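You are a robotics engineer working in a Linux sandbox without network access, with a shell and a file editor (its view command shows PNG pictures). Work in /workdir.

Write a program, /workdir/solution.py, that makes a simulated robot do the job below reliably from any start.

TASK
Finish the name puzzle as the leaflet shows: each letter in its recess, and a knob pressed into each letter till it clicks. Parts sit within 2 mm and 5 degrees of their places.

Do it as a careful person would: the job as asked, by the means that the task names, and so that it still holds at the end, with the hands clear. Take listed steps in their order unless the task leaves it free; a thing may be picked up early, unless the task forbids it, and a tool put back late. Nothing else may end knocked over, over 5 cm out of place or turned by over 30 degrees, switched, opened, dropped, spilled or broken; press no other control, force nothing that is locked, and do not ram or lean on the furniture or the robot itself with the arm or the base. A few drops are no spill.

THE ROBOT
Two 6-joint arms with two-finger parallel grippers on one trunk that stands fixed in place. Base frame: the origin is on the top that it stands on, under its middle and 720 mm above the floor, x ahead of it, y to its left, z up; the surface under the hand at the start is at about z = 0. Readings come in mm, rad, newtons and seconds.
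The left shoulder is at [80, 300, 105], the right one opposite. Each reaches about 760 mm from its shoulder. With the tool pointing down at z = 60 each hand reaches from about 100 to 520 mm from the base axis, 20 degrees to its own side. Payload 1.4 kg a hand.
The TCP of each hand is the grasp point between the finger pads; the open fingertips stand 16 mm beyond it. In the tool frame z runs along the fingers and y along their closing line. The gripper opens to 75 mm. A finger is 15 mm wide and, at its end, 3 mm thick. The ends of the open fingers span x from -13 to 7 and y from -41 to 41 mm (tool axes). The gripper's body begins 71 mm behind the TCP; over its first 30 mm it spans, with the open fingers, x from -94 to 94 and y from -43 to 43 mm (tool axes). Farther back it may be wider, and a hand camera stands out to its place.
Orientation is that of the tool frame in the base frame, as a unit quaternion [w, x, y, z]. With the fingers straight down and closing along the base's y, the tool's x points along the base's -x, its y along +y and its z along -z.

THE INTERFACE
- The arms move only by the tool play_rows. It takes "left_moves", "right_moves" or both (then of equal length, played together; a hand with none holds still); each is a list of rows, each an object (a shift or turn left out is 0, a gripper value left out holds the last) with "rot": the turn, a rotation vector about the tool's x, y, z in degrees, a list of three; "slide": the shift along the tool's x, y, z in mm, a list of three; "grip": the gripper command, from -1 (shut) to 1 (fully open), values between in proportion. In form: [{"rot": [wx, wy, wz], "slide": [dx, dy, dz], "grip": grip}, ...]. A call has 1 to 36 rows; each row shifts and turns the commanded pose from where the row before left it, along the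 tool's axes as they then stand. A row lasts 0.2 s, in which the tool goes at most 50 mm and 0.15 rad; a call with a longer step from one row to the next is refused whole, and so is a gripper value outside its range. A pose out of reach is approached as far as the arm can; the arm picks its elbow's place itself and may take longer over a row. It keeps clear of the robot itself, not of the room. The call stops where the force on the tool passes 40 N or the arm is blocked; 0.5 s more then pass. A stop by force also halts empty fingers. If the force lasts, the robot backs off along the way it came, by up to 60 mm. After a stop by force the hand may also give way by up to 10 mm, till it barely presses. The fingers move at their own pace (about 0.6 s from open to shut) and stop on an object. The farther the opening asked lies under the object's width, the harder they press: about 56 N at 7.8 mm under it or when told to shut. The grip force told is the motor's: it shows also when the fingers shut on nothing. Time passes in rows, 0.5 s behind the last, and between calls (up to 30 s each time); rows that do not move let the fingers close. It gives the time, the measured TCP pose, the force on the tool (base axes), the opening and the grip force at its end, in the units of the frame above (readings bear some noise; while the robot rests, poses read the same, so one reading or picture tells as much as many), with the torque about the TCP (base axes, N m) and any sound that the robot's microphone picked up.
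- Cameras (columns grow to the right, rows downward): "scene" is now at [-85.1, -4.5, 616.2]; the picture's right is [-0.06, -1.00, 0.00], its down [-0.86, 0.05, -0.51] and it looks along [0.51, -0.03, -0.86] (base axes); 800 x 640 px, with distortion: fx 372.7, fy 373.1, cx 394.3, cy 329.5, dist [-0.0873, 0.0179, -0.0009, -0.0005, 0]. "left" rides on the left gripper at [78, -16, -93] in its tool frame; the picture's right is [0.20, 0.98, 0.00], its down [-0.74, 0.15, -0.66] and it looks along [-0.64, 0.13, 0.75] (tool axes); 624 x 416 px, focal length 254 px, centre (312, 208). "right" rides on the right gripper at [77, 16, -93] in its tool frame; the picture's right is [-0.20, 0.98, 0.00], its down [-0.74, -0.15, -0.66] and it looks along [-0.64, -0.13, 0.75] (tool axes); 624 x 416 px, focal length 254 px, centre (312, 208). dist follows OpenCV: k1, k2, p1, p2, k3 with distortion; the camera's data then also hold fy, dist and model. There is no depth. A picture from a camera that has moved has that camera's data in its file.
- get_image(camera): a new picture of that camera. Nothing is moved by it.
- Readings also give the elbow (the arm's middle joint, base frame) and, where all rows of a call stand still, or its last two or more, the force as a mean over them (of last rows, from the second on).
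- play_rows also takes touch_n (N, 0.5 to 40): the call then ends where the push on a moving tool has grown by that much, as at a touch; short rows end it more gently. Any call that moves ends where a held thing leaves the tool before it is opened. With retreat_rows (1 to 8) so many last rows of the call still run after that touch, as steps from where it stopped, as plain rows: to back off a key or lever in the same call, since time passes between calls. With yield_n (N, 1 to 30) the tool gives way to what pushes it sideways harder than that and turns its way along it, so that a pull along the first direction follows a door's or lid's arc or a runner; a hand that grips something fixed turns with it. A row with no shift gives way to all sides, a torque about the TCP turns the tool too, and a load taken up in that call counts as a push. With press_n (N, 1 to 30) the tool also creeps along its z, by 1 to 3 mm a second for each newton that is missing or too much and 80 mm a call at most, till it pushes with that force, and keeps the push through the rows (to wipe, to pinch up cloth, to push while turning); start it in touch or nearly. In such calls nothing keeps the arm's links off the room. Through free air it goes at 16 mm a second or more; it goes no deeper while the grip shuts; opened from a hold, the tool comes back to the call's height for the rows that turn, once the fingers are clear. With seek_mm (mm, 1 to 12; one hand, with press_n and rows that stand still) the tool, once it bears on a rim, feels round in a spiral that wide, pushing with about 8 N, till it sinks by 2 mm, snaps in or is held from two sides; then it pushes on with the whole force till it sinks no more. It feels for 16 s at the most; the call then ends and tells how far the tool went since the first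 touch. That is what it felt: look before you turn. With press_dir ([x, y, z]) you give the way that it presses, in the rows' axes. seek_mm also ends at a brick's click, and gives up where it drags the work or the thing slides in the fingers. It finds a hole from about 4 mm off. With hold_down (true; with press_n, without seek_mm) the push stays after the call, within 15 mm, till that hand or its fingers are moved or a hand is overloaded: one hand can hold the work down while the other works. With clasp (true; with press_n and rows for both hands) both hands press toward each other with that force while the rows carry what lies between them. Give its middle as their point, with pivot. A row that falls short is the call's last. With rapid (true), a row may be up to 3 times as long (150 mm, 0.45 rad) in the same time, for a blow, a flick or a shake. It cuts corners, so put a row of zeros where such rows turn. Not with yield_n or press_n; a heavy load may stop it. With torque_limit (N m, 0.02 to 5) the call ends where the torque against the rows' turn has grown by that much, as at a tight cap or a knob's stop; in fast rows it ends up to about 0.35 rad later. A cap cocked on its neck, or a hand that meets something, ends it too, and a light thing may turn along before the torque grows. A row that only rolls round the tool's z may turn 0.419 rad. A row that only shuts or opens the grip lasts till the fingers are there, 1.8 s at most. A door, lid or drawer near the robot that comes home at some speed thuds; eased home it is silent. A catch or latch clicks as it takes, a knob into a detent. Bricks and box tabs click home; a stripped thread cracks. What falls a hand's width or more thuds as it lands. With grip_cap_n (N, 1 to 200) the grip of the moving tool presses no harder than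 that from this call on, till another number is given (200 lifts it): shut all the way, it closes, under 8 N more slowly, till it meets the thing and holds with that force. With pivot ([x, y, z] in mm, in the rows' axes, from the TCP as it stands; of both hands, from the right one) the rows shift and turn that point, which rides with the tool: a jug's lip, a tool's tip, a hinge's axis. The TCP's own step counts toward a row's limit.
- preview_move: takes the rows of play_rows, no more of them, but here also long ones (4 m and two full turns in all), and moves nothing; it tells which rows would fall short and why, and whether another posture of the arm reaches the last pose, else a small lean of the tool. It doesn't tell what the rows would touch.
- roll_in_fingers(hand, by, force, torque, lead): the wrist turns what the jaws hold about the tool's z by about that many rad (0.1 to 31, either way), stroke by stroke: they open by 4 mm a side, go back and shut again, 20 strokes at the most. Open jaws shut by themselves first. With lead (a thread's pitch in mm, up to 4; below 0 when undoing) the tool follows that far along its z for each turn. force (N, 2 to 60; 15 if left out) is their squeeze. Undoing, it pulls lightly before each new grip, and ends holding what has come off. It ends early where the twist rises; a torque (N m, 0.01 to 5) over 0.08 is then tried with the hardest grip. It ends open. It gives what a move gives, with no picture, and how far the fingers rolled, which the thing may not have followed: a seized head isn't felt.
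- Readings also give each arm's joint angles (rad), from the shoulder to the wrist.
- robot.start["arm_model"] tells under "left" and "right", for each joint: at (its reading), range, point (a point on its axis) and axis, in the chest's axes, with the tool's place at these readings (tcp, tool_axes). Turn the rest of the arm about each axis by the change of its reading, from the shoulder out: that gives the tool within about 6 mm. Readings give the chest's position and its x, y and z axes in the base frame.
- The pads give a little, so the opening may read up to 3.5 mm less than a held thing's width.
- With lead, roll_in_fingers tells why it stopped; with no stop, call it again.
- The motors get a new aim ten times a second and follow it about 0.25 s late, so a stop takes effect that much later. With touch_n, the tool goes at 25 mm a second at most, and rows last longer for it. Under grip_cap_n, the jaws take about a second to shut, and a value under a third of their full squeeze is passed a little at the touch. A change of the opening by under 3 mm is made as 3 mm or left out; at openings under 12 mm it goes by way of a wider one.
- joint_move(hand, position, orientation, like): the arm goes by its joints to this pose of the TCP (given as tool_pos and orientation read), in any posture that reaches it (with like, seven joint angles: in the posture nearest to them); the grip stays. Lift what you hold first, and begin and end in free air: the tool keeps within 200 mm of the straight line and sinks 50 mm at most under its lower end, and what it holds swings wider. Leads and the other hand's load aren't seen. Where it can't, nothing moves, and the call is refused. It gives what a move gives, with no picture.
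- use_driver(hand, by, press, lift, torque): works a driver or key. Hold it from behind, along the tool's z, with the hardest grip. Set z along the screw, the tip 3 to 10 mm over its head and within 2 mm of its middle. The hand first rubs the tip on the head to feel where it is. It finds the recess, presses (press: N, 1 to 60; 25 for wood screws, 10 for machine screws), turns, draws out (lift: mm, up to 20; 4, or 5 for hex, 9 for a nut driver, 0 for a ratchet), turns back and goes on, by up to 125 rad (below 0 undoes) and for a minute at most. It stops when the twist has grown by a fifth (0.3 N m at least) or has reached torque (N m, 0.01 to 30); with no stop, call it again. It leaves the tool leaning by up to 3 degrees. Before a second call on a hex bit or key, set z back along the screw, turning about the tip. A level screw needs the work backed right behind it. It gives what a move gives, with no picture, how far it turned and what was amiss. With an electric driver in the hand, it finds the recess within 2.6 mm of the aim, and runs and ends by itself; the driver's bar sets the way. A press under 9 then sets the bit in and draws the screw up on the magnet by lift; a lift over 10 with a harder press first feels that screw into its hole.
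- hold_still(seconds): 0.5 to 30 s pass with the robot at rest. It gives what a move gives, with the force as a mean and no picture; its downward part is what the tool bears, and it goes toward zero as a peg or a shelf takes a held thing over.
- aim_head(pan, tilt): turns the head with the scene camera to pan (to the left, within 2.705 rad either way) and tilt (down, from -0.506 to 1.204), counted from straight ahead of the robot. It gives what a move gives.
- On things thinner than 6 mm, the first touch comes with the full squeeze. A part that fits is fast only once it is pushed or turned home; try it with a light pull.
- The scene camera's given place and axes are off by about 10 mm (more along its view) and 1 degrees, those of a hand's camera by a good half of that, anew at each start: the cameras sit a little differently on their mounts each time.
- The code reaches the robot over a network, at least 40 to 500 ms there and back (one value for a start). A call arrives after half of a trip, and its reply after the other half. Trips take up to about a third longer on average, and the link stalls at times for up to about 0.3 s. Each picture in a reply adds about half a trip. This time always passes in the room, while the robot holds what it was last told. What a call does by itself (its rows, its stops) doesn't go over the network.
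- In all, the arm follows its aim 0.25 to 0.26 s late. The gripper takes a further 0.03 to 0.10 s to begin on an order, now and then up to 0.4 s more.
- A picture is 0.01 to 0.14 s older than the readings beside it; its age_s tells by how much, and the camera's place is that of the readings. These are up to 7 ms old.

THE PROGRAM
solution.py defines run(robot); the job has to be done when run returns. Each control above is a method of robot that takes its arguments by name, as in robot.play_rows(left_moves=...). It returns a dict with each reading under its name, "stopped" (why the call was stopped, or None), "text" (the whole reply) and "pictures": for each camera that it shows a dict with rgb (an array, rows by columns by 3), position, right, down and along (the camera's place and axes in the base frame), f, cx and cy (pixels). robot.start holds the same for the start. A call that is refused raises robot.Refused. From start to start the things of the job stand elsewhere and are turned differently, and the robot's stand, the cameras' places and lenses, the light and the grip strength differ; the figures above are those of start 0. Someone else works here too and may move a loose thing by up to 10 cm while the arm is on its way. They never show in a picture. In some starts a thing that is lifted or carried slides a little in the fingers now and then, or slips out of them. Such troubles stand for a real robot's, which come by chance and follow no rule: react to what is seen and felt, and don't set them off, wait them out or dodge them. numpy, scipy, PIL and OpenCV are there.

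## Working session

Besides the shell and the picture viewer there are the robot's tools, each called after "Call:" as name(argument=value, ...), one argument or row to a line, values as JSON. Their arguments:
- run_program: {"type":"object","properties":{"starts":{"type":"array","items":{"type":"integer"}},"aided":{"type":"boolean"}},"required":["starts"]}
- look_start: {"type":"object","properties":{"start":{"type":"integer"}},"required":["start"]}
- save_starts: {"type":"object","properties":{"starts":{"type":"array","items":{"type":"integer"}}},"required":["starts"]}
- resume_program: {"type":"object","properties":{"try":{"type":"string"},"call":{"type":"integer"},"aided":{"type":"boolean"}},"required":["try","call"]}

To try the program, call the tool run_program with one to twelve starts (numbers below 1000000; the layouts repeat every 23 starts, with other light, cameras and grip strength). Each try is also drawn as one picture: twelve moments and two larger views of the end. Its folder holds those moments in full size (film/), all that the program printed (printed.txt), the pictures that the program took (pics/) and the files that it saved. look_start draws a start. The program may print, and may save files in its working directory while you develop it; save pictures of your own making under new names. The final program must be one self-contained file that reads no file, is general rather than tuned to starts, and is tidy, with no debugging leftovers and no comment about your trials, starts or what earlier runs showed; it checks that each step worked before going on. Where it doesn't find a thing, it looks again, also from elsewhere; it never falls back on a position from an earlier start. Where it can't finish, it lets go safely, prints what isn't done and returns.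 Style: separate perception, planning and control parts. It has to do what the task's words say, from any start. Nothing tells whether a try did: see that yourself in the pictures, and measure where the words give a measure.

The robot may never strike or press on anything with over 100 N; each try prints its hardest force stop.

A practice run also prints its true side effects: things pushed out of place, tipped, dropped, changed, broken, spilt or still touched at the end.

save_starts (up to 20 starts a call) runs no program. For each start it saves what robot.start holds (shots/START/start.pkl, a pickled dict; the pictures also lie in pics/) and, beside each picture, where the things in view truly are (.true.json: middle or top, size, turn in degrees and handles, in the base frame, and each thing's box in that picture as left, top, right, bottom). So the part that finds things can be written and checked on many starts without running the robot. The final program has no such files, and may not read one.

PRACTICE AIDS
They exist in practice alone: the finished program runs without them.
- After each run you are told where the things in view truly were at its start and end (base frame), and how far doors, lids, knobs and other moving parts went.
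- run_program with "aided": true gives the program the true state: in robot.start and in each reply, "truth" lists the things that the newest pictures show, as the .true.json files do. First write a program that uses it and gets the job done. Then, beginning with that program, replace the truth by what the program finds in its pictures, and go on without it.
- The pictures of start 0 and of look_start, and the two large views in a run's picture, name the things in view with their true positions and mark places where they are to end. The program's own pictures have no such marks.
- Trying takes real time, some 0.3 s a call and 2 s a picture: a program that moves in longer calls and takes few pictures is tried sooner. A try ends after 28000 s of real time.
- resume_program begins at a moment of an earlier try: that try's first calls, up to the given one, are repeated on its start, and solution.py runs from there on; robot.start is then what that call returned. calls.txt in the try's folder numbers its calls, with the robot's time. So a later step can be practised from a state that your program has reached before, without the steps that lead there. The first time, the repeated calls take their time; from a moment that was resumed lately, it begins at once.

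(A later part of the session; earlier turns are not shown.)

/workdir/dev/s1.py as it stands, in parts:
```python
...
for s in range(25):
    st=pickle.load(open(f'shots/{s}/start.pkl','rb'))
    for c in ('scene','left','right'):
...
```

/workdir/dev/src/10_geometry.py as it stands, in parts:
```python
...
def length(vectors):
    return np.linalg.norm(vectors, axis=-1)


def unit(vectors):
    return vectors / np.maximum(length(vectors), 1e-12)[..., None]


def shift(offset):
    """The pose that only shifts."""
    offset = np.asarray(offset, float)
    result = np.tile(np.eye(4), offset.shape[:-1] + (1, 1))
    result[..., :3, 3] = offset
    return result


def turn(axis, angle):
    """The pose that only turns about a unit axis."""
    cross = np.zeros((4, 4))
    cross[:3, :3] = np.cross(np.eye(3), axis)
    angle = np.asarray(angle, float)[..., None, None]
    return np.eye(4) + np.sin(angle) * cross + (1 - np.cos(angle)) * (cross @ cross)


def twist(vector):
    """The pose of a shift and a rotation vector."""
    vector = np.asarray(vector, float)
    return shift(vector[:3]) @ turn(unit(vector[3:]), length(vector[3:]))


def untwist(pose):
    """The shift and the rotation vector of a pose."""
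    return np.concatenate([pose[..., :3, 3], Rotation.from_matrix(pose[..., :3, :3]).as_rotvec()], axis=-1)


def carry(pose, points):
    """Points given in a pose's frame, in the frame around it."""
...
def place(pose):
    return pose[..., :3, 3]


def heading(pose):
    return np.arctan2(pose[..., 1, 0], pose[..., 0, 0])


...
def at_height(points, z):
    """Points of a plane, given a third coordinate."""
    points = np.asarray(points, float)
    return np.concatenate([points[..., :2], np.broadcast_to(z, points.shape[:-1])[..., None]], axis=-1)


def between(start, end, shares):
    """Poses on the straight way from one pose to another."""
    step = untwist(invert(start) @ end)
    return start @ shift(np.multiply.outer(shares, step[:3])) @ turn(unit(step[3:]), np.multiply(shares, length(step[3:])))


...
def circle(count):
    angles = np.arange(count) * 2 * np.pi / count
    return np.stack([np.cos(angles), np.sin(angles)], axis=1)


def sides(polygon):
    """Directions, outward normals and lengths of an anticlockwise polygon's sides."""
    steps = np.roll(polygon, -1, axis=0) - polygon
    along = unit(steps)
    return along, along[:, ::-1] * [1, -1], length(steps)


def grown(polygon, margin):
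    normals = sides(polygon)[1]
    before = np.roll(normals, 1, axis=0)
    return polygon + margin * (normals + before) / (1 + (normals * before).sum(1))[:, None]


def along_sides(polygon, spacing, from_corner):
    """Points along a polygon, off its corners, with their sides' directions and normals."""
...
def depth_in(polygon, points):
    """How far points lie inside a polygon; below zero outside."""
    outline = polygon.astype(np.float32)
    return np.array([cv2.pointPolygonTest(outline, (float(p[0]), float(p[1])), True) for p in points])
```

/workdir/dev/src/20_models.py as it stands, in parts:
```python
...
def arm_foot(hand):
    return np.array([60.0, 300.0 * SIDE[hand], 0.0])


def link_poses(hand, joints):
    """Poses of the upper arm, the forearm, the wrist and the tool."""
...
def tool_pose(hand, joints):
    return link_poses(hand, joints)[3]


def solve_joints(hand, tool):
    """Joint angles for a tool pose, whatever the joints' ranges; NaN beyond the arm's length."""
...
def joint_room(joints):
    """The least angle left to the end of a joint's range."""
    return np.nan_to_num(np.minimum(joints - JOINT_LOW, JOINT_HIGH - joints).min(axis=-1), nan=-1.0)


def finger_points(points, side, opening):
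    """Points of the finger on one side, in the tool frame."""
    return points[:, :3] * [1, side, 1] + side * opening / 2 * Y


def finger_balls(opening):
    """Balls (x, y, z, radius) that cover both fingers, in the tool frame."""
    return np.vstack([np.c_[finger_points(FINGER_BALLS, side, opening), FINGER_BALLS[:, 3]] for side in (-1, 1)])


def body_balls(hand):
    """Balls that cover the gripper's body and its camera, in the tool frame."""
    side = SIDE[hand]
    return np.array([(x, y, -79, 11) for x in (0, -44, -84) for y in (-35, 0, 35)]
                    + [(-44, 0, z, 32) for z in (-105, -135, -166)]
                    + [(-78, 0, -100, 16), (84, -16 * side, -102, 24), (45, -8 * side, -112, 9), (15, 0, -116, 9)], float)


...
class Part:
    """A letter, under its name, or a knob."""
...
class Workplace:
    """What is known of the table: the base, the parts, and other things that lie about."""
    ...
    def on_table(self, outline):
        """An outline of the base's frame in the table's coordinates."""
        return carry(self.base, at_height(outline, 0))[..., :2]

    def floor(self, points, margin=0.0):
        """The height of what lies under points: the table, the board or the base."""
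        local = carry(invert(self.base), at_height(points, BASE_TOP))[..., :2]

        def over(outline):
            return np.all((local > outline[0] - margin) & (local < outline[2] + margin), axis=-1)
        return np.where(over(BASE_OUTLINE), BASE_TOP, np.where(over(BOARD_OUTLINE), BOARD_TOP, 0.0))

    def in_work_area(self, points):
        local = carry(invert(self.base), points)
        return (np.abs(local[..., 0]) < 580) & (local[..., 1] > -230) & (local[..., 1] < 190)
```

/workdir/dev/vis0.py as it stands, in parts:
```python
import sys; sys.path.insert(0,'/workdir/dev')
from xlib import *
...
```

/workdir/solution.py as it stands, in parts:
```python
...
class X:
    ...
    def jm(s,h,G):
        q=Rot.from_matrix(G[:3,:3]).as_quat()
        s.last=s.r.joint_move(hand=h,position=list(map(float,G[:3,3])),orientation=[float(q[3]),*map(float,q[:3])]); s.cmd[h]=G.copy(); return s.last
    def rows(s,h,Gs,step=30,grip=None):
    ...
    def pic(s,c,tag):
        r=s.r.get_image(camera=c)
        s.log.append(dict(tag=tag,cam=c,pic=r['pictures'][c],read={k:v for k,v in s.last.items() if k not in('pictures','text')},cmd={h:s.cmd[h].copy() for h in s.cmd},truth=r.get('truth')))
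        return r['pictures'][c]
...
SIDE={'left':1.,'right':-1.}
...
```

```bash
cd /workdir/dev/src
cat > 30_perception.py <<'E'
# ======================================================================================
# Perception: pictures, and fitting a model's edges to them
# ======================================================================================


def blurred(image, sigma):
    return cv2.GaussianBlur(image, (0, 0), sigma)


def fill(image, polygon, value=1):
    """Paint a polygon whose corners need not be whole pixels."""
    cv2.fillPoly(image, [np.round(np.clip(polygon, -9999, 9999) * 16).astype(np.int32)], value, shift=4)


def hull(points):
    return cv2.convexHull(np.asarray(points, np.float32))[:, 0]


def lookup(image, pixels):
    """The picture's values between its pixels."""
    if image.ndim == 3:
        return np.stack([lookup(image[..., channel], pixels) for channel in range(image.shape[2])], axis=-1)
    return map_coordinates(image, [pixels[..., 1], pixels[..., 0]], order=1, mode="nearest")


def stated_pose(picture):
    """The camera's pose as its picture states it."""
    pose = shift(picture["position"])
    pose[:3, :3] = Rotation.from_matrix(np.c_[picture["right"], picture["down"], picture["along"]]).as_matrix()
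    return pose


class Lens:
    """Turns points of a camera's frame into pixels, and knows which pixels are hidden."""

    def __init__(self, picture):
        self.focal = np.array([picture["f"], picture.get("fy", picture["f"])])
        self.centre = np.array([picture["cx"], picture["cy"]], float)
        self.distortion = np.array(picture.get("dist", np.zeros(5)), float)
        self.hidden = np.zeros(picture["rgb"].shape[:2], np.uint8)

    def project(self, points):
        x, y = np.moveaxis(points[..., :2] / np.maximum(points[..., 2:], 1.0), -1, 0)
        if self.distortion.any():
            k1, k2, p1, p2, k3 = self.distortion
            square = np.minimum(x * x + y * y, 2.5)
            gain = 1 + square * (k1 + square * (k2 + square * k3))
            x, y = (x * gain + 2 * p1 * x * y + p2 * (square + 2 * x * x),
                    y * gain + 2 * p2 * x * y + p1 * (square + 2 * y * y))
        return np.stack([x, y], axis=-1) * self.focal + self.centre

    def shows(self, pixels, border=4):
        size = np.array(self.hidden.shape[::-1])
        whole = np.clip(np.round(pixels), 0, size - 1).astype(int)
        inside = np.all((pixels >= border) & (pixels < size - border), axis=-1)
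        return inside & (self.hidden[whole[..., 1], whole[..., 0]] == 0)

    def hide_hand(self, mount, opening, margin=3):
        """Mark what the fingers and the gripper's body cover."""
        outer, pad = FINGER_OUTER_EDGE, FINGER_PAD_EDGE
        root = np.array([(7.6, 28, -62), (7.6, 2, -62), (-80, 2, -62)])
        pieces = [finger_points(np.vstack(piece), side, opening) for side in (-1, 1)
                  for piece in ((outer[:2], pad), (outer[1:], pad[2:], [(7, 0.8, -11)], root))]
        pieces.append(np.array([(x, y, z) for x in (7.6, -80) for y in (-60, 60) for z in (-61, -90)]))
        self.hidden[:] = 0
        for piece in pieces:
            fill(self.hidden, hull(self.project(carry(invert(mount), piece))))
        self.hidden = cv2.dilate(self.hidden, cv2.getStructuringElement(cv2.MORPH_ELLIPSE, (2 * margin + 1,) * 2))


class View(Lens):
    """A picture with the pose of its camera."""

    def __init__(self, picture, pose):
        super().__init__(picture)
        self.rgb = picture["rgb"].astype(np.float32)
        self.smooth = blurred(self.rgb, 0.7)
        self.pose = pose
        self.eye = place(pose)

    def pixels(self, points):
        return self.project(carry(invert(self.pose), points))

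    def sees(self, points):
        return self.shows(self.pixels(points))

    def scale(self, point):
        """Pixels for each mm at a point."""
        return self.focal[0] / max(carry(invert(self.pose), point)[2], 1.0)

    def on_plane(self, pixels, z):
        """Where the rays of pixels meet a level plane; for a lens without distortion."""
        rays = at_height((pixels - self.centre) / self.focal, 1.0) @ self.pose[:3, :3].T
        return self.eye + rays * ((z - self.eye[2]) / np.minimum(rays[..., 2], -1e-6))[..., None]

    def flattened(self, image, frame, half_size, cell=1.0):
        """An image redrawn in the xy plane of a frame, and where it is to be seen."""
        xs, ys = (np.arange(-half, half + cell / 2, cell) for half in half_size)
        pixels = self.pixels(carry(frame, at_height(np.dstack(np.meshgrid(xs, ys)), 0))).astype(np.float32)
        return cv2.remap(image, pixels, None, cv2.INTER_LINEAR, borderMode=cv2.BORDER_REPLICATE), self.shows(pixels)

    def colour(self, name):
        """How much each pixel has the colour of a letter, from 0 to 1."""
        low, high, faint, full = COLOURS[name]
        hue, saturation, value = cv2.split(cv2.cvtColor(self.smooth / 255, cv2.COLOR_RGB2HSV))
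        off_hue = np.abs((hue - (low + high) / 2 + 180) % 360 - 180) - (high - low) / 2
        return (np.clip(0.5 - off_hue / 6, 0, 1) * np.clip((saturation - faint) / (full - faint), 0, 1)
                * np.clip((value - 0.08) / 0.08, 0, 1))

    def edge_normals(self, pose, points, along, outward):
        """Pixels of edge points, and the edges' normals there on their outward side."""
        pixels = self.pixels(carry(pose, points))
        normals = unit(self.pixels(carry(pose, points + 0.1 * along)) - pixels)[:, ::-1] * [1, -1]
        towards = self.pixels(carry(pose, points + 0.1 * outward)) - pixels
        return pixels, normals * np.sign((normals * towards).sum(1))[:, None]


def slopes(image, pixels, normals, reach):
    """The image's slope across edges, at steps of half a pixel within a reach of them."""
    steps = np.arange(-reach, reach + 0.1, 0.5)
    line = pixels[:, None] + steps[:, None] * normals[:, None]
    sideways = (normals[:, ::-1] * [1, -1])[:, None] * 0.8
    return np.gradient(sum(lookup(image, line + k * sideways) for k in (-1, 0, 1)) / 3, 0.5, axis=1)


def strongest(response):
    """Offsets and heights of the peaks in rows of responses that were taken by slopes()."""
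    rows = np.arange(len(response))
    best = np.clip(response.argmax(1), 1, response.shape[1] - 2)
    before, peak, after = (response[rows, best + k] for k in (-1, 0, 1))
    fraction = np.clip(0.5 * (before - after) / np.minimum(before - 2 * peak + after, -1e-9), -1, 1)
    return (best + fraction - (response.shape[1] - 1) / 2) / 2, peak


@dataclass
class Edges:
    """Model points, and how far along its normal the picture's edge lies from each."""
    points: np.ndarray
    normals: np.ndarray
    offsets: np.ndarray
    found: np.ndarray
    on_outline: np.ndarray


@dataclass
class Fit:
    """A fitted pose; support is the share of the edge points in sight that agree with it."""
    pose: np.ndarray
    information: np.ndarray
    support: float
    count: int


def trust(shifts, turns):
    """The information matrix of a pose that is known within so many mm and rad."""
    return np.diag(1 / np.r_[np.broadcast_to(shifts, 3), np.broadcast_to(turns, 3)] ** 2)


def trust_moved(information, relative):
    """A frame's information matrix, for a frame that stands at a pose relative to it."""
    rotation, adjoint = relative[:3, :3], np.zeros((6, 6))
    adjoint[:3, :3] = adjoint[3:, 3:] = rotation
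    adjoint[:3, 3:] = np.cross(np.eye(3), place(relative)) @ rotation
    return adjoint.T @ information @ adjoint


def fit_pose(view, pose, measure, reaches, prior, expected=None):
    """Move a pose until the model's edges lie on the picture's, searching ever closer.

    measure(pose, reach) gives the Edges.  The prior holds the pose near the expected one.
    Blur makes outlines look wider or narrower; that is fitted along with the pose.
    """
    expected = pose if expected is None else expected
    weights_of_prior = np.zeros((7, 7))
    weights_of_prior[:6, :6], weights_of_prior[6, 6] = prior, 1 / 0.3 ** 2
    for reach in reaches:
        edges = measure(pose, reach)
        if edges.found.sum() < 8:
            return Fit(pose, np.zeros((6, 6)), 0.0, 0)
        pixels = view.pixels(carry(pose, edges.points))
        moved = [view.pixels(carry(pose @ twist(step), edges.points)) for step in 1e-4 * np.eye(6)]
        jacobian = np.c_[((np.array(moved) - pixels) * edges.normals).sum(2).T / 1e-4, edges.on_outline]
        drift = np.r_[untwist(invert(expected) @ pose), 0]
        errors, noise = edges.offsets, max(0.7, reach / 3)
        for _ in range(5):
            weights = edges.found / (1 + (errors / max(0.4, reach / 4)) ** 2) / noise ** 2
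            information = jacobian.T @ (jacobian * weights[:, None])
            step = np.linalg.solve(information + weights_of_prior,
                                   jacobian.T @ (weights * edges.offsets) - weights_of_prior @ drift)
            errors = edges.offsets - jacobian @ step
        pose = pose @ twist(step[:6])
    agree = edges.found & (np.abs(errors) < 0.8)
    return Fit(pose, information[:6, :6], agree.mean(), int(agree.sum()))


# ======================================================================================
# Perception: the fingers and the base, and the calibration that they give
# ======================================================================================


def finger_edges(opening):
    """Points on the open fingers' outlines, with the edges' directions and outward sides."""
    outer, pad = FINGER_OUTER_EDGE, FINGER_PAD_EDGE
    end = (outer[0] + pad[0]) / 2
    pieces = [(outer[0], outer[1], np.linspace(0.08, 0.92, 10), Y), (outer[1], outer[2], np.linspace(0.08, 0.85, 10), Y),
              (pad[1], pad[2], np.linspace(0.05, 0.6, 10), -Y), (pad[0], pad[1], (0.35, 0.65), -Y),
              (end - Y / 2, end + Y / 2, (0.3, 0.5, 0.7), Z)]
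    rows = np.array([(a + share * (b - a), unit(b - a), outward) for a, b, shares, outward in pieces for share in shares])
    return [np.vstack([finger_points(rows[:, k], side, opening * (k == 0)) for side in (-1, 1)]) for k in range(3)]


def find_mount(pictures, stated_mount, opening):
    """The camera's pose on the tool, from the outlines of the open fingers."""
    view = View(pictures[0], np.eye(4))
    brightness = np.mean([blurred(picture["rgb"].max(2).astype(np.float32), 0.8) for picture in pictures], axis=0)
    soft = np.log(blurred(brightness, 1.5) + 15)
    gradient = np.dstack(np.gradient(soft)[::-1])
    points, along, outward = finger_edges(opening)
    tool = invert(stated_mount)
    normals = view.edge_normals(tool, points, along, outward)[1]
    across = np.arange(-16, 17, 1.5)
    trials = shift(list(itertools.product(across, across, np.arange(-24, 25, 4)))) @ tool
    scores = np.clip((lookup(gradient, view.project(carry(trials, points))) * normals).sum(2), -0.12, 0.12).sum(1)

    def measure(pose, reach):
        pixels, normals = view.edge_normals(pose, points, along, outward)
        offsets, peaks = strongest(slopes(brightness, pixels, normals, reach))
        return Edges(points, normals, offsets, peaks > 3, np.zeros(len(points)))
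    fit = fit_pose(view, trials[scores.argmax()], measure, (5, 3, 2, 2), trust(20, 0.008))
    return invert(fit.pose) if fit.support > 0.6 else None


def find_base_roughly(view):
    """The base in a wide view: a bright strip with the darker board all round it."""
    brightness = np.log(view.smooth[..., 0] + 20)
    template = np.full((70, 200), -1.0, np.float32)
    template[12:58, 12:188] = 1
    template -= template.mean()
    best = (0.45, None)
    for angle in np.arange(-24, 25, 3) * DEG:
        frame = shift([280, 0, BASE_TOP]) @ turn(Z, angle - np.pi / 2)
        flat, seen = view.flattened(brightness, frame, (700, 200), 2.0)
        flat[~seen] = np.median(flat[seen])
        _, score, _, corner = cv2.minMaxLoc(cv2.matchTemplate(flat, template, cv2.TM_CCOEFF_NORMED))
        if score > best[0]:
            best = (score, frame @ shift([2 * corner[0] + 199 - 700, 2 * corner[1] + 69 - 200, 0]))
    return best[1]


def recess_walls(names, eye):
    """Tops, feet and directions of the recesses' walls that an eye sees, in the base's frame."""
    rows = []
    for name in names:
        rim = grown(OUTLINES[name], RECESS_RIM) + [RECESS_PLACES[name], 0]
        points, along, normals = along_sides(rim, 2.0, 3.0)
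        feet = at_height(points - RECESS_CHAMFER * normals, -RECESS_DEPTH)
        facing = ((eye[:2] - points) * normals).sum(1) < -0.05 * eye[2]
        free = depth_in(rim, feet + (eye - feet) * RECESS_DEPTH / (eye[2] + RECESS_DEPTH)) > 0.9
        rows.append(np.stack([at_height(points, 0), feet, at_height(along, 0)])[:, facing & free])
    return np.concatenate(rows, axis=1)


def fit_base(view, base, names, reaches, prior, expected=None):
    """Fit the base to the dark walls of its empty recesses."""
    def measure(pose, reach):
        tops, feet, along = recess_walls(names, carry(invert(pose), view.eye))
        shown = view.sees(carry(pose, tops)) & view.sees(carry(pose, feet))
        tops, feet, along = tops[shown], feet[shown], along[shown]
        middles = (tops + feet) / 2
        pixels, normals = view.edge_normals(pose, middles, along, feet - tops)
        half = np.maximum(((view.pixels(carry(pose, feet)) - pixels) * normals).sum(1), 1)[:, None] * normals
        blue = view.smooth[..., 2]
        offsets, peaks = strongest(slopes(blue, pixels + half, normals, reach) - slopes(blue, pixels - half, normals, reach))
        return Edges(middles, normals, offsets, peaks > 10, np.zeros(len(middles)))
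    return fit_pose(view, base, measure, reaches, prior, expected)


def find_base(view, guess):
    """The empty base in a hand camera's view, from a guess that may be some centimetres off."""
    flat, seen = view.flattened(np.log(view.rgb[..., 2] + 20), guess, (240, 110))
    lines = blurred(np.minimum(cv2.morphologyEx(flat, cv2.MORPH_BLACKHAT, np.ones((9, 9))), 0.8) * seen, 2).astype(np.float32)
    tops, feet, _ = recess_walls(NAME, carry(invert(guess), view.eye))
    best = (-1.0, guess)
    for angle, size in itertools.product(np.arange(-9, 9.1, 1.5) * DEG, (0.92, 0.96, 1.0, 1.04, 1.08)):
        cells = np.round(carry(turn(Z, angle), (tops + feet) / 2)[:, :2] * size + [180, 60]).astype(int)
        template = np.zeros((121, 361), np.float32)
        template[np.clip(cells[:, 1], 0, 120), np.clip(cells[:, 0], 0, 360)] = 1
        _, score, _, corner = cv2.minMaxLoc(cv2.matchTemplate(lines, template, cv2.TM_CCORR))
        if score > best[0]:
            pose = guess @ shift([corner[0] - 60, corner[1] - 50, 0]) @ turn(Z, angle)
            pose[:3, 3] = view.eye + (place(pose) - view.eye) / size
            best = (score, pose)
    return fit_base(view, best[1], NAME, (12, 8, 5, 3, 2, 2), trust(60, 0.2))


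class Calibration:
    """The errors of both arms' joint readings, estimated together with the base's pose.

    Each joint has an offset, a gain and some play; each tool has a small offset.
    """
    MIDDLE = np.array([0.0, 0.2, 1.8, 1.1, 0.0, 0.0])
    ARM_SPREAD = np.r_[np.full(6, 0.035), np.full(6, 0.012), np.full(6, 0.002), 1.5, 1.5, 3.0, np.full(3, 0.004)]
    SPREAD = np.r_[ARM_SPREAD, ARM_SPREAD, 15.0, 15.0, 0.04]

    def __init__(self, rough_base):
        self.rough_base = rough_base
        self.values = np.zeros(len(self.SPREAD))
        self.sightings = {hand: [] for hand in HANDS}

    def terms(self, hand):
        return self.values[:48].reshape(2, 4, 6)[HANDS.index(hand)]

    @property
    def base(self):
        x, y, angle = self.values[48:]
        return self.rough_base @ shift([x, y, 0]) @ turn(Z, angle)

    def error(self, hand, joints, trend):
        """What to add to joint readings; trend is the way that each joint last moved."""
        offset, gain, play, _ = self.terms(hand)
        return offset + gain * (joints - self.MIDDLE) + play * trend

    def tool_offset(self, hand):
        return twist(self.terms(hand)[3])

    def add(self, hand, readings, trend, tool_on_base, information):
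        """Note where a tool stood in the base's frame at these joint readings."""
        covariance = 4 * invert(information + trust(100, 1)) + invert(trust(0.7, 0.003))
        self.sightings[hand].append((readings, trend, tool_on_base, np.linalg.cholesky(invert(covariance)).T))

    def solve(self):
        def residuals(scaled):
            self.values = scaled * self.SPREAD
            errors = [scaled]
            for hand in filter(self.sightings.get, HANDS):
                readings, trends, tools, weights = map(np.array, zip(*self.sightings[hand]))
                model = tool_pose(hand, readings + self.error(hand, readings, trends)) @ self.tool_offset(hand)
                errors.append((weights @ untwist(invert(self.base @ tools) @ model)[..., None]).ravel())
            return np.concatenate(errors)
        result = least_squares(residuals, self.values / self.SPREAD, loss="soft_l1", f_scale=2.5, ftol=1e-4)
        self.values = result.x * self.SPREAD


E
cat > 40_parts.py <<'E'
# ======================================================================================
# Perception: letters
# ======================================================================================


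def letter_outline(name, eye, with_foot):
    """Edge points of a letter for an eye in its frame, and which of them border on other things."""
    outline = OUTLINES[name]
    points, along, normals = along_sides(outline, 2.0, 1.5)
    steepness = ((eye[:2] - points) * normals).sum(1) / (eye[2] - LETTER_THICKNESS)

    def passes_by(z):
        beside = at_height(points + 1.5 * normals, z)
        shares = (np.linspace(0, LETTER_THICKNESS, 5) - z) / (eye[2] - z)
        return np.all([depth_in(outline, beside + share * (eye - beside)) < -0.5 for share in shares], axis=0)
    far = (steepness <= 0) & passes_by(LETTER_THICKNESS)
    near = (steepness > 0) & passes_by(0.0) & with_foot
    inner = ~far & (np.abs(steepness) > 0.2)
    index = np.r_[np.flatnonzero(far), np.flatnonzero(near), np.flatnonzero(inner)]
    heights = np.repeat([LETTER_THICKNESS, 0.0, LETTER_THICKNESS], [far.sum(), near.sum(), inner.sum()])
    on_outline = np.arange(len(index)) < far.sum() + near.sum()
    return at_height(points[index], heights), at_height(along[index], 0), at_height(normals[index], 0), on_outline


def fit_letter(view, name, pose, reaches, prior, with_foot=True, expected=None):
    """Fit a letter to the border of its colour and, once close, to the edges of its top."""
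    colour = blurred(view.colour(name), 0.8)

    def measure(pose, reach):
        points, along, outward, on_outline = letter_outline(name, carry(invert(pose), view.eye), with_foot)
        keep = view.sees(carry(pose, points)) & (on_outline | (reach < 4))
        pixels, normals = view.edge_normals(pose, points[keep], along[keep], outward[keep])
        contrast = length(slopes(view.smooth, pixels, normals, reach))
        fading = np.sqrt(np.maximum(-slopes(colour, pixels, normals, reach), 0))
        offsets, peaks = strongest(contrast * np.where(on_outline[keep, None], 2 * fading, 1))
        found = (peaks > 4) & (lookup(colour, pixels + (offsets[:, None] - 2.5) * normals) > 0.25)
        return Edges(points[keep], normals, offsets, found, on_outline[keep])
    return fit_pose(view, pose, measure, reaches, prior, expected)


def letter_template(name, angle, sweep, cell, half):
    """A letter seen in its top's plane, where its foot seems swept aside: 1 on it, -1 beside it."""
    top = carry(turn(Z, angle), at_height(OUTLINES[name], 0))[:, :2]
    body = np.zeros((2 * half + 1,) * 2, np.uint8)
    for share in np.linspace(0, 1, 6):
        fill(body, (top + share * sweep) / cell + half)
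    return (2.0 * body - cv2.dilate(body, np.ones((11, 11)))).astype(np.float32) / body.sum()


def find_letter(view, name, workplace, near, radius):
    """The best fit of a letter that lies within a radius of a place, or None."""
    cell, half, window = 1.5, 38, 50
    frame = shift(at_height(near, BOARD_TOP + LETTER_THICKNESS))
    colour, seen = view.flattened(view.colour(name), frame, (radius + window * cell,) * 2, cell)
    evidence = ((2 * colour - 1) * seen).astype(np.float32)
    heaps = (cv2.blur(colour * seen, (27, 27)) - cv2.blur(colour * seen, (91, 91)))[window:-window, window:-window]
    trials = []
    for _ in range(4):
        _, height, _, (column, row) = cv2.minMaxLoc(heaps)
        cv2.circle(heaps, (column, row), 22, 0.0, -1)
        spot = place(frame) + [column * cell - radius, row * cell - radius, 0]
        if height < 0.12 or not workplace.in_work_area(spot):
            continue
        patch = evidence[row:row + 2 * window + 1, column:column + 2 * window + 1]
        sweep = (view.eye - spot)[:2] * LETTER_THICKNESS / (view.eye[2] - BOARD_TOP)
        for angle in np.arange(0, 360, 8) * DEG:
            scores = cv2.matchTemplate(patch, letter_template(name, angle, sweep, cell, half), cv2.TM_CCORR)
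            _, score, _, corner = cv2.minMaxLoc(scores)
            offset = at_height((np.array(corner) + half - window) * cell, -LETTER_THICKNESS)
            trials.append((score, shift(spot + offset) @ turn(Z, angle)))
    fits = []
    for score, pose in sorted(trials, key=lambda trial: -trial[0])[:4]:
        if score > 0.25:
            reach = np.clip(round(5 * view.scale(place(pose))), 3, 9)
            fits.append(fit_letter(view, name, pose, (reach, reach, 4, 3, 2, 2), trust((20, 20, 4), (0.1, 0.1, 0.3))))
    fits = [fit for fit in fits if fit.support > 0.55 and fit.count >= 45]
    return max(fits, key=lambda fit: fit.count * fit.support, default=None)


def find_clutter(view, workplace):
    """Outlines of brightly coloured heaps on the table that are too big for a letter."""
    saturation = cv2.cvtColor(view.smooth / 255, cv2.COLOR_RGB2HSV)[..., 1]
    frame = workplace.base @ shift([0, -110, 12])
    flat, seen = view.flattened(saturation, frame, (760, 190), 2.0)
    vivid = cv2.morphologyEx(((flat > 0.62) & seen).astype(np.uint8), cv2.MORPH_OPEN, np.ones((11, 11)))
    outlines = cv2.findContours(vivid, cv2.RETR_EXTERNAL, cv2.CHAIN_APPROX_SIMPLE)[0]
    return [carry(frame, at_height(hull(outline) * 2 - [760, 190], 0))[:, :2]
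            for outline in outlines if cv2.contourArea(outline) * 4 > 6000]


E
cat > 50_planning.py <<'E'
# ======================================================================================
# Planning: free room and paths
# ======================================================================================


class Obstacles:
    """Distances to the things on the table, which are kept as outlines with a height each."""
    CORNER = np.array([-120.0, -820.0])
    SHAPE = (1900, 660)

    def __init__(self, workplace, without=()):
        self.workplace = workplace
        layers = {}

        def add(outline, top):
            fill(layers.setdefault(top, np.ones(self.SHAPE, np.uint8)), outline - self.CORNER, 0)
        add(workplace.on_table(BASE_OUTLINE), BASE_TOP)
        add(workplace.on_table(STOPS_OUTLINE), STOP_TOP)
        for stand in STAND_PLACES:
            add(workplace.on_table(stand + STAND_OUTLINE), STOP_TOP)
        for part in workplace.parts:
            if part not in without:
                shell = carry(part.pose, part.shell())
                top = 3.0 * np.ceil(shell[:, 2].max() / 3 - 0.2)
                for outline in [hull(shell[:, :2])] if part.is_knob else np.split(shell[:, :2], 2):
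                    add(outline, top)
        for outline in workplace.clutter:
            add(outline, 45.0)
            add(outline.mean(0) + 0.75 * (outline - outline.mean(0)), 115.0)
        add(48 * circle(24), 700.0)
        for hand in HANDS:
            add(arm_foot(hand)[:2] + 52 * circle(24), 160.0)
        self.layers = {top: cv2.distanceTransform(free, cv2.DIST_L2, 5) for top, free in layers.items()}

    def to_things(self, points):
        cells = np.clip(np.nan_to_num(points[..., :2] - self.CORNER + 0.5), 0, np.array(self.SHAPE[::-1]) - 1).astype(int)
        gaps = []
        for top, distances in self.layers.items():
            beside, above = distances[cells[..., 1], cells[..., 0]], points[..., 2] - top
            gaps.append(np.where(beside > 0, np.hypot(beside, np.maximum(above, 0)), above))
        return np.min(gaps, axis=0)

    def to_floor(self, points):
        return points[..., 2] - np.minimum(self.workplace.floor(points, 2.0), BOARD_TOP)

    def to_shelf(self, points):
        back, z = carry(invert(self.workplace.base), points)[..., 1], points[..., 2]
        level = np.maximum(np.maximum(SHELF_UNDERSIDE - z, z - SHELF_TOP), 0)
        leaflet = (LEAFLET_FOOT - back) * np.cos(LEAFLET_LEAN) + (z - SHELF_TOP) * np.sin(LEAFLET_LEAN)
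        return np.minimum(np.hypot(np.maximum(SHELF_FRONT - back, 0), level), np.where(z > SHELF_TOP, leaflet, np.inf))

    def room(self, poses, balls):
        """The least distance of balls that ride on poses to anything."""
        points = carry(poses, balls[:, :3])
        gaps = np.minimum(np.minimum(self.to_things(points), self.to_floor(points)), self.to_shelf(points))
        return (gaps - balls[:, 3]).min(axis=-1)

    def room_of_arm(self, hand, joints):
        """The room of the arm and of the hand, without its fingertips."""
        upper, fore, wrist, tool = link_poses(hand, joints)
        hand_balls = np.vstack([body_balls(hand)] + [finger_balls(opening).reshape(2, -1, 4)[side, -9:]
                                                     for opening in (20, 60) for side in (0, 1)])
        limb = carry(invert(upper) @ tool, hand_balls[:, :3])
        to_limb = np.hypot(length(limb[..., :2]), np.maximum(limb[..., 2] - UPPER_ARM, 0)) - hand_balls[:, 3] - 42
        return np.min([self.room(tool, hand_balls), self.room(wrist, WRIST_BALLS), self.room(fore, FOREARM_BALLS[1:]),
                       to_limb.min(axis=-1)], axis=0)

    def room_of_all(self, hand, joints, balls):
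        """The room of the arm and of further balls on its tool."""
        return np.minimum(self.room_of_arm(hand, joints), self.room(tool_pose(hand, joints), balls))


def joint_line(start, end, step):
    count = max(1, int(np.ceil(np.abs(end - start).max() / step)))
    return np.linspace(start, end, count + 1)


def joint_distance(start, end):
    return length((end - start) * [1.0, 1.0, 1.0, 0.6, 0.6, 0.35])


def plan_path(hand, start, goal, obstacles, balls, margin):
    """Joint waypoints from start to goal that keep a margin, less only near the ends; or None."""
    at_ends = obstacles.room_of_all(hand, np.array([start, goal]), balls)

    def is_free(a, b):
        line = joint_line(a, b, 0.025)
        allowed = np.minimum(at_ends[0] + 40 * joint_distance(line, start), at_ends[1] + 40 * joint_distance(line, goal))
        return np.all(obstacles.room_of_all(hand, line, balls) >= np.minimum(margin, allowed - 1.5))
    if is_free(start, goal):
        return [start, goal]
    random = np.random.default_rng(0)
    spread = random.uniform(0.05, 0.7, (1500, 1)) * [0.6, 1, 1, 1, 0.7, 0.5]
    nodes = start + random.uniform(-0.05, 1.05, (1500, 1)) * (goal - start) + spread * random.normal(size=(1500, 6))
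    nodes = nodes[joint_room(nodes) > 0.08]
    nodes = nodes[obstacles.room_of_all(hand, nodes, balls) > margin + 8]
    nodes = nodes[np.argsort(joint_distance(start, nodes) + joint_distance(nodes, goal))][:250]
    from_start, to_goal = [], []
    for node in nodes:
        first, second = is_free(start, node), is_free(node, goal)
        if first and second:
            return [start, node, goal]
        if first:
            from_start.append(node)
        if second:
            to_goal.append(node)
    for first, second in itertools.product(from_start[:12], to_goal[:12]):
        if is_free(first, second):
            return [start, first, second, goal]
    return None


# ======================================================================================
# Planning: viewpoints
# ======================================================================================


def viewpoints(hand, mount, aims, distances, obstacles, margin, count=4000):
    """Joints and camera poses from which a hand's camera looks down at one of some points."""
    random = np.random.default_rng(1)
    tools = (turn(Z, random.uniform(-np.pi, np.pi, count)) @ FINGERS_DOWN
             @ turn(Y, random.uniform(-20 * DEG, 35 * DEG, count)) @ turn(X, random.uniform(-25 * DEG, 25 * DEG, count)))
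    cameras = tools @ mount
    sights = cameras[:, :3, :3] @ unit(np.array([0.0, -0.33, 1.0]))
    cameras[:, :3, 3] = aims[random.integers(len(aims), size=count)] - sights * random.uniform(*distances, (count, 1))
    joints = solve_joints(hand, cameras @ invert(mount))
    keep = (joint_room(joints) > 0.1) & (sights[:, 2] < -0.6)
    joints, cameras = joints[keep], cameras[keep]
    keep = obstacles.room_of_all(hand, joints, finger_balls(FULL_OPENING)) > margin
    return joints[keep], cameras[keep]


def coverage(lens, cameras, points, farthest):
    """Which points each camera would see, from near enough and steeply enough."""
    local = carry(invert(cameras), points)
    steep = place(cameras)[:, 2:] - points[:, 2] > 0.6 * length(local)
    return lens.shows(lens.project(local), 25) & (length(local) < farthest) & steep


def calibration_views(hand, lens, mount, obstacles, count):
    """Joints from which a hand sees much of the base, in postures that differ widely."""
    marks = carry(obstacles.workplace.base, [(u, v, 0) for u in np.linspace(-150, 150, 16) for v in (-28, 28)])
    joints, cameras = viewpoints(hand, mount, marks, (170, 330), obstacles, 32)
    seen = coverage(lens, cameras, marks, 380).sum(1)
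    joints, seen = joints[seen >= 0.7 * seen.max(initial=1)], seen[seen >= 0.7 * seen.max(initial=1)]
    if not len(joints):
        return []
    chosen = [joints[seen.argmax()]]
    while len(chosen) < count:
        chosen.append(joints[np.min([joint_distance(joints, other) for other in chosen], axis=0).argmax()])
    tour = [chosen.pop(0)]
    while chosen:
        tour.append(chosen.pop(int(joint_distance(np.array(chosen), tour[-1]).argmin())))
    return tour


def parking_joints(hand):
    """A posture out of the way, with the hand high and turned off to its own side."""
    return np.array([SIDE[hand] * 1.45, -0.25, 1.55, 1.2, 0.0, 0.0])


E
cat > 70_control.py <<'E'
# ======================================================================================
# Control
# ======================================================================================


class Setback(Exception):
    """A step did not go as planned; what is known has to be checked before another try."""


class Arm:
    """One arm with its hand camera.  Its poses are the true ones, by the calibration."""
    # How far each joint comes to rest behind its command.
    FRICTION_LAG = np.array([4.0, 11.0, 10.0, 9.0, 8.0, 7.0]) * 1e-3

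    def __init__(self, robot, hand, calibration):
        self.robot, self.hand, self.calibration = robot, hand, calibration
        self.note(robot.start)
        self.command = self.readings
        self.command_known = False
        picture = robot.start["pictures"][hand]
        self.stated_mount = invert(tool_pose(hand, self.readings)) @ stated_pose(picture)
        self.camera_on_tool = self.stated_mount
        self.lens = Lens(picture)
        self.lens.hide_hand(self.stated_mount, FULL_OPENING, 20)
        self.load = np.zeros((0, 4))

    # ---- state

    def note(self, reply):
        angles, side = reply[self.hand + "_joint angles"], SIDE[self.hand]
        self.readings = np.array([-side * angles[0], angles[1], angles[3], angles[4],
                                  side * (angles[5] - np.pi / 2), side * angles[6]])
        self.opening = reply[self.hand + "_gripper_width"]
        self.reply = reply

    @property
    def trend(self):
        return np.tanh((self.command - self.readings) / 0.004)

    @property
    def joints(self):
        return self.readings + self.calibration.error(self.hand, self.readings, self.trend)

    @property
    def tool(self):
        return tool_pose(self.hand, self.joints) @ self.calibration.tool_offset(self.hand)

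    def joints_for(self, tool):
        return solve_joints(self.hand, tool @ invert(self.calibration.tool_offset(self.hand)))

    def picture(self):
        picture = self.robot.get_image(camera=self.hand)["pictures"][self.hand]
        self.readings = solve_joints(self.hand, stated_pose(picture) @ invert(self.stated_mount))
        return picture

    def look(self):
        picture = self.picture()
        view = View(picture, self.tool @ self.camera_on_tool)
        view.hide_hand(self.camera_on_tool, self.opening)
        trace_view(self, picture, view)  #DEV
        return view

    # ---- motion

    def commands_for(self, path):
        """Joint commands that bring the true joints along a path, allowing for their friction."""
        commands, trend, reached = [], self.trend, self.joints
        for joints in path:
            moving = np.abs(joints - reached) > 0.0015
            trend = np.where(moving, np.sign(joints - reached), trend)
            reached = np.where(moving, joints, reached)
            commands.append(joints - self.calibration.error(self.hand, joints, trend) + self.FRICTION_LAG * trend)
        return np.array(commands)

    def play(self, commands, rest=2, **options):
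        """Play joint commands, one a row; tell whether all of them were played."""
        poses = tool_pose(self.hand, np.vstack([self.command, commands]))
        rows = [{"slide": step[:3].tolist(), "rot": (step[3:] / DEG).tolist()}
                for step in untwist(invert(poses[:-1]) @ poses[1:])] + [{}] * rest
        for first in range(0, len(rows), 36):
            self.note(self.robot.play_rows(**{self.hand + "_moves": rows[first:first + 36]}, **options))
            if self.reply["stopped"] or any("out of reach" in key for key in self.reply):
                trace("stopped", self.reply["stopped"], [v for k, v in self.reply.items() if "out of reach" in k])  #DEV
                self.command, self.command_known = self.readings, False
                return False
        self.command = commands[-1]
        return True

    def regain_command(self):
        """After a stop the commanded pose is only roughly known; set it anew where the hand is."""
        if not self.command_known:
            pose = tool_pose(self.hand, self.readings)
            x, y, z, w = Rotation.from_matrix(pose[:3, :3]).as_quat().tolist()
            self.command = self.readings
            try:
                self.note(self.robot.joint_move(hand=self.hand, position=place(pose).tolist(), orientation=[w, x, y, z]))
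                self.command_known = True
            except self.robot.Refused as refusal:
                trace("refused", refusal)  #DEV
                pass

    def travel(self, goal, obstacles, margin=14.0):
        """Go to true joint angles on a free path."""
        self.regain_command()
        balls = np.vstack([finger_balls(self.opening), self.load])
        waypoints = plan_path(self.hand, self.joints, goal, obstacles, balls, margin)
        if waypoints is None:
            raise Setback(f"no free path for the {self.hand} arm")
        path = []
        for start, end in zip(waypoints, waypoints[1:]):
            poses = tool_pose(self.hand, np.linspace(start, end, 21))
            steps = untwist(invert(poses[:-1]) @ poses[1:])
            count = int(20 * max(length(steps[:, :3]).max() / 26, length(steps[:, 3:]).max() / 0.085)) + 2
            shares = np.linspace(0, 1, count + 1)[1:]
            path += [start + (end - start) * (share - 0.4 * np.sin(2 * np.pi * share) / (2 * np.pi)) for share in shares]
        if not self.play(self.commands_for(path)):
            raise Setback(f"the {self.hand} arm was stopped on its way")

    def follow(self, tools, **options):
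        """Take the tool through poses, one a row; tell whether it went all the way."""
        path = self.joints_for(np.asarray(tools))
        if joint_room(path).min() < -0.06:
            raise Setback(f"a pose is beyond the {self.hand} arm's reach")
        return self.play(self.commands_for(path), **options)

    def slide(self, goal, step=10.0, **options):
        """Take the tool straight to a pose, so many mm a row; tell whether it went all the way."""
        way = untwist(invert(self.tool) @ goal)
        count = int(max(length(way[:3]) / step, length(way[3:]) / 0.06)) + 1
        return self.follow(between(self.tool, goal, np.linspace(0, 1, count + 1)[1:]), **options)

    def miss(self, goal, point):
        """How far a point on the tool is from where it would be at the goal."""
        return carry(self.tool, point) - carry(goal, point)

    def grip(self, opening, force=200.0):
        """Open to a width, or shut with a force."""
        row = {"grip": float(np.clip(2 * opening / FULL_OPENING - 1, -1, 1))}
        self.note(self.robot.play_rows(**{self.hand + "_moves": [row, {}, {}]}, grip_cap_n=force))


E
cat > 95_dev.py <<'E'
import pickle, time, zlib  #DEV
np.set_printoptions(precision=2, suppress=True, linewidth=200)  #DEV
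LOG = []  #DEV
NOTES = []  #DEV
def trace(*a): NOTES.append(f"[{len(LOG)}] " + " ".join(f"{x:.2f}" if isinstance(x, float) else str(x) for x in a)); open("trace.txt", "a").write(NOTES[-1] + "\n")  #DEV
def trace_view(arm, picture, view): LOG.append(dict(hand=arm and arm.hand, picture=picture, pose=view.pose, opening=arm and arm.opening, mount=arm and arm.camera_on_tool, tool=arm and arm.tool, time=arm and arm.reply["time_s"]))  #DEV
def trace_save(**k): pickle.dump(dict(views=LOG, **k), open("log.pkl", "wb"))  #DEV
E
cd /workdir; cat > dev/build.sh <<'E'
#!/bin/bash
# build.sh [extra file]   -> solution.py with dev hooks ;  build.sh final -> without
cd /workdir
if [ "$1" = final ]; then cat dev/src/[1-8]*.py | grep -v '#DEV$' > solution.py
else cat dev/src/*.py > dev/lib.py; cat dev/lib.py $1 > solution.py; fi
python -m py_compile solution.py && wc -l solution.py
E
chmod +x dev/build.sh; dev/build.sh
cat > dev/t1.py <<'E'
import sys; sys.path.insert(0,'/workdir/dev')
from lib import *
import json
nm={46:'H',52:'A',44:'Z',42:'E',40:'L'}
for s in range(0,25):
    st=pickle.load(open(f'shots/{s}/start.pkl','rb')); p=st['pictures']['scene']; v=View(p,stated_pose(p)); t0=time.time()
    B=find_base_roughly(v)
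    if B is None: print(s,'no base'); continue
    W=Workplace(B); o=f'{s} {place(B)[:2]} {heading(B)/DEG:.0f} '
    T={nm[int(t['size'][0])]:t for t in json.load(open(f'shots/{s}/pics/000_scene.true.json'))['things'] if 'letter' in t['name']}
    for k in NAME:
        f=find_letter(v,k,W,place(B),540)
        if f is None: o+=f' {k}:-'+('!' if k in T else '')
        elif k in T: o+=f' {k}:{length(place(f.pose)[:2]-T[k]["centre"][:2]):.0f},{((heading(f.pose)/DEG-T[k]["yaw"])+90)%(180 if k in "HZ" else 360)-90:.0f},{f.support:.2f}'
        else: o+=f' {k}:?{place(f.pose)[:2]}'
    print(o,[(c.min(0).round(),c.max(0).round()) for c in find_clutter(v,W)].__repr__().replace('array',''),f'{time.time()-t0:.1f}s')
E
python dev/t1.py
```

```text
1076 solution.pyTraceback (most recent call last):
  File "/workdir/dev/t1.py", line 12, in <module>
    f=find_letter(v,k,W,place(B),540)
  File "/workdir/dev/lib.py", line 744, in find_letter
    scores = cv2.matchTemplate(patch, letter_template(name, angle, sweep, cell, half), cv2.TM_CCORR)
cv2.error: OpenCV(4.12.0) /io/opencv/modules/imgproc/src/templmatch.cpp:1168: error: (-215:Assertion failed) (depth == CV_8U || depth == CV_32F) && type == _templ.type() && _img.dims() <= 2 in function 'matchTemplate'
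```

```bash
cd /workdir; wc -l dev/src/*; sed -i 's|return (2.0 \* body - cv2.dilate(body, np.ones((11, 11)))).astype(np.float32) / body.sum()|return ((2.0 * body - cv2.dilate(body, np.ones((11, 11)))) / body.sum()).astype(np.float32)|' dev/src/40_parts.py; dev/build.sh; python dev/t1.py
```

```text
  132 dev/src/10_geometry.py
  202 dev/src/20_models.py
  343 dev/src/30_perception.py
   90 dev/src/40_parts.py
  161 dev/src/50_planning.py
  141 dev/src/70_control.py
    7 dev/src/95_dev.py
 1076 total
1076 solution.py
0 [303. -67.] -90  H:21,-0,0.86 A:19,-0,0.95 Z:18,-1,0.83 E:-! L:17,-1,1.00 [(([ 45., 407.]), ([193., 627.]))] 1.5s
1 [297. -35.] -90  H:19,0,0.82 A:-! Z:16,2,0.76 E:-! L:14,-0,0.81 [(([ 39., 435.]), ([203., 631.]))] 1.8s
2 [313. 171.] -90  H:23,1,0.92 A:23,1,0.87 Z:-! E:25,2,0.87 L:42,3,0.93 [(([ 37., 647.]), ([131., 753.]))] 1.9s
3 [299. 161.] -90  H:23,2,0.77 A:28,3,0.88 Z:11,-1,0.92 E:23,0,0.84 L:9,-0,0.96 [(([ 41., 595.]), ([379., 921.]))] 2.0s
4 [303. -43.] -90  H:-! A:13,1,0.95 Z:8,1,0.81 E:18,-1,0.98 L:10,1,0.99 [(([ 47., 425.]), ([171., 531.]))] 1.9s
5 [303.  63.] -90  H:20,1,0.82 A:22,-1,0.91 Z:15,-0,0.86 E:20,1,0.99 L:13,1,0.96 [(([ 49., 519.]), ([245., 731.]))] 1.9s
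6 [275. 151.] -90  H:20,-1,0.94 A:27,-2,0.98 Z:-! E:35,-1,0.96 L:15,-1,0.92 [(([ 29., 567.]), ([163., 911.]))] 1.9s
7 [293. -51.] -90  H:1,0,0.84 A:- Z:4,0,0.95 E:3,0,0.88 L:9,0,0.86 [(([ 39., 415.]), ([183., 575.]))] 1.7s
8 [301.  49.] -90  H:9,-0,0.77 A:7,0,0.91 Z:11,-1,0.66 E:-! L:14,0,0.74 [(([ 39., 531.]), ([289., 809.]))] 1.7s
9 [301. 147.] -90  H:9,-0,0.98 A:7,0,0.88 Z:7,0,0.74 E:9,-0,0.91 L:7,0,0.99 [(([ 41., 607.]), ([151., 777.]))] 1.7s
10 [301.  43.] -90  H:13,1,0.95 A:10,1,0.84 Z:-! E:13,1,0.99 L:6,0,0.91 [(([ 17., 501.]), ([285., 803.]))] 1.7s
11 [295. -47.] -90  H:6,-0,0.93 A:5,-1,0.94 Z:3,-1,0.79 E:-! L:2,0,0.99 [] 1.7s
12 [299. 261.] -90  H:11,0,0.97 A:9,-1,0.87 Z:19,1,0.66 E:8,-2,0.98 L:19,-0,0.99 [(([ 43., 721.]), ([241., 967.]))] 1.7s
13 [307.  67.] -90  H:22,2,0.77 A:24,0,0.74 Z:19,0,0.76 E:21,1,0.91 L:19,-1,0.87 [(([  69., -693.]), ([ 229., -637.])), (([ 39., 527.]), ([281., 827.]))] 1.8s
14 [297.  63.] -90  H:13,2,0.83 A:10,0,0.87 Z:14,4,0.84 E:11,2,0.87 L:17,-1,0.98 [(([  63., -697.]), ([ 255., -661.])), (([ 31., 529.]), ([287., 823.]))] 1.9s
15 [283. -51.] -90  H:-! A:9,1,0.98 Z:16,1,0.83 E:13,0,0.91 L:13,0,0.99 [] 1.6s
16 [311. -59.] -90  H:14,-1,0.90 A:-! Z:21,-0,0.94 E:-! L:22,-0,0.93 [(([ 55., 417.]), ([183., 541.]))] 1.4s
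17 [303. -63.] -90  H:19,-2,0.79 A:18,-0,0.86 Z:12,-0,0.91 E:-! L:13,0,0.77 [(([ 43., 417.]), ([211., 607.]))] 1.7s
18 [299.  45.] -90  H:9,-0,0.92 A:-! Z:- E:12,-1,0.92 L:5,-2,0.96 [(([ 41., 517.]), ([291., 805.]))] 1.6s
19 [305. -61.] -90  H:-! A:19,0,0.97 Z:9,-1,0.84 E:- L:13,-2,0.95 [(([ 41., 425.]), ([219., 635.]))] 1.6s
20 [293. 167.] -90  H:11,1,0.96 A:14,-1,0.86 Z:-! E:13,1,0.95 L:26,1,1.00 [(([ 39., 647.]), ([205., 927.]))] 2.1s
21 [300.   134.23] -87  H:18,0,0.79 A:18,-0,0.83 Z:-! E:20,1,0.85 L:15,5,0.88 [(([ 36., 583.]), ([103., 707.])), (([-15., 845.]), ([177., 888.]))] 2.1s
22 [277. -49.] -90  H:-! A:13,0,0.80 Z:19,1,0.85 E:12,1,0.97 L:22,1,0.96 [(([ 19., 417.]), ([185., 623.]))] 1.7s
23 [299. -57.] -90  H:8,-0,0.88 A:7,-0,0.92 Z:11,-0,0.76 E:-! L:9,-0,0.99 [(([ 45., 417.]), ([183., 581.]))] 1.5s
24 [295. -49.] -90  H:3,-0,0.81 A:6,1,0.80 Z:8,2,0.79 E:5,-1,0.60 L:5,-1,0.81 [(([ 37., 435.]), ([191., 611.]))] 1.8s
```

```bash
cd /workdir/dev/src
python - <<'E'
s=open('50_planning.py').read()
s=s.replace('''def parking_joints(hand):''','''def survey_cells(workplace):
    """Points that cover the part of the table where loose parts may lie."""
    cells = carry(workplace.base, [(u, v, -6) for u in np.arange(-500, 501, 20) for v in np.arange(-200, 121, 20)])
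    free = workplace.floor(cells) < BASE_TOP
    for hand in HANDS:
        free &= length(cells - arm_foot(hand)) > 85
    return cells[free]


def survey_views(arms, cells, obstacles):
    """Few hands and joints from which all the cells are seen, the most telling first."""
    options, seen = [], []
    for arm in arms:
        joints, cameras = viewpoints(arm.hand, arm.camera_on_tool, cells, (170, 290), obstacles, 20, 8000)
        options += [(arm, posture) for posture in joints]
        seen.append(coverage(arm.lens, cameras, cells, 310))
    seen, chosen = np.vstack(seen), []
    while seen.sum(1).max(initial=0) > 1:
        best = seen.sum(1).argmax()
        chosen.append(options[best])
        seen = seen[:, ~seen[best]]
    return chosen


def parking_joints(hand):''')
open('50_planning.py','w').write(s)
E
cat > 80_job.py <<'E'
# ======================================================================================
# The job
# ======================================================================================


class Job:
    def __init__(self, robot):
        self.robot = robot
        self.workplace = self.calibration = None
        self.arms = {}
        self.scene_correction = np.eye(4)

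    # ---- getting to know the work place

    def scene(self):
        picture = self.robot.get_image(camera="scene")["pictures"]["scene"]
        view = View(picture, self.scene_correction @ stated_pose(picture))
        trace_view(None, picture, view)  #DEV
        return view

    def aim_head(self, point):
        self.robot.aim_head(pan=float(np.arctan2(point[1], point[0] + 100)), tilt=1.02)

    def park(self, arm):
        if joint_distance(arm.joints, parking_joints(arm.hand)) > 0.15:
            arm.travel(parking_joints(arm.hand), Obstacles(self.workplace), 20)

    def go(self, arm, joints, without=(), margin=14.0):
        """Take an arm somewhere, with the other one out of its way."""
        for other in self.arms.values():
            if other is not arm:
                self.park(other)
        arm.travel(joints, Obstacles(self.workplace, without), margin)

    def prepare(self):
        picture = self.robot.start["pictures"]["scene"]
        base = find_base_roughly(View(picture, stated_pose(picture)))
        self.workplace = Workplace(base)
        self.calibration = Calibration(base)
        self.arms = {hand: Arm(self.robot, hand, self.calibration) for hand in HANDS}
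        for arm in self.arms.values():
            self.park(arm)
        self.aim_head(place(base))
        overview = self.scene()
        rough = find_base_roughly(overview)
        self.workplace.base = self.calibration.rough_base = rough
        self.workplace.clutter = find_clutter(overview, self.workplace)
        for arm in sorted(self.arms.values(), key=lambda arm: length(arm_foot(arm.hand) - place(rough))):
            self.calibrate(arm)
        self.scene_correction = shift(place(self.workplace.base) - place(rough))
        overview = View({**LOG[0]["picture"]}, self.scene_correction @ overview.pose)
        for name in NAME:
            fit = find_letter(overview, name, self.workplace, place(rough), 540)
            if fit:
                self.workplace.letters[name] = Part(name, fit.pose)
                trace(name, place(fit.pose), heading(fit.pose) / DEG)  #DEV

    def calibrate(self, arm):
        """Look at the base from several postures, to learn the camera's mount and the joints' errors."""
        shots = []
        for joints in calibration_views(arm.hand, arm.lens, arm.camera_on_tool, Obstacles(self.workplace), 7):
            self.go(arm, joints, margin=28)
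            shots.append((arm.picture(), arm.readings, arm.trend, arm.tool))
        mount = find_mount([shot[0] for shot in shots], arm.stated_mount, arm.opening)
        trace("mount", untwist(invert(arm.stated_mount) @ mount) * [1, 1, 1, 57, 57, 57])  #DEV
        arm.camera_on_tool = mount
        arm.lens.hide_hand(mount, FULL_OPENING, 6)
        for picture, readings, trend, tool in shots:
            view = View(picture, tool @ mount)
            view.hide_hand(mount, arm.opening)
            trace_view(arm, picture, view)  #DEV
            fit = find_base(view, self.workplace.base)
            trace("base", fit.support, fit.count, untwist(invert(self.workplace.base) @ fit.pose) * [1, 1, 1, 57, 57, 57])  #DEV
            if fit.support > 0.7 and fit.count > 50:
                tool_on_base = invert(fit.pose) @ tool
                self.calibration.add(arm.hand, readings, trend, tool_on_base, trust_moved(fit.information, tool_on_base))
        self.calibration.solve()
        self.workplace.base = self.calibration.base
        trace("calibrated", place(self.workplace.base), heading(self.workplace.base) / DEG, "\n", self.calibration.terms(arm.hand) * [[57], [57], [57], [1]])  #DEV


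E
cat > ../e5.py <<'E'
def run(robot):
    job = Job(robot)
    try:
        t=time.process_time()
        job.prepare()
        views = survey_views(list(job.arms.values()), survey_cells(job.workplace), Obstacles(job.workplace))
        views.sort(key=lambda v:(v[0].hand,v[1][0]))
        for arm, joints in views:
            job.go(arm, joints); v=arm.look(); trace(arm.hand, v.eye, (arm.joints-joints)*1000)
        print(len(views),'views',time.process_time()-t,'cpu',arm.reply['time_s'])
    finally:
        trace_save(base=job.workplace.base,clutter=job.workplace.clutter,letters={k:p.pose for k,p in job.workplace.letters.items()})
E
cd /workdir; dev/build.sh dev/e5.py
```

```text
1193 solution.py
```

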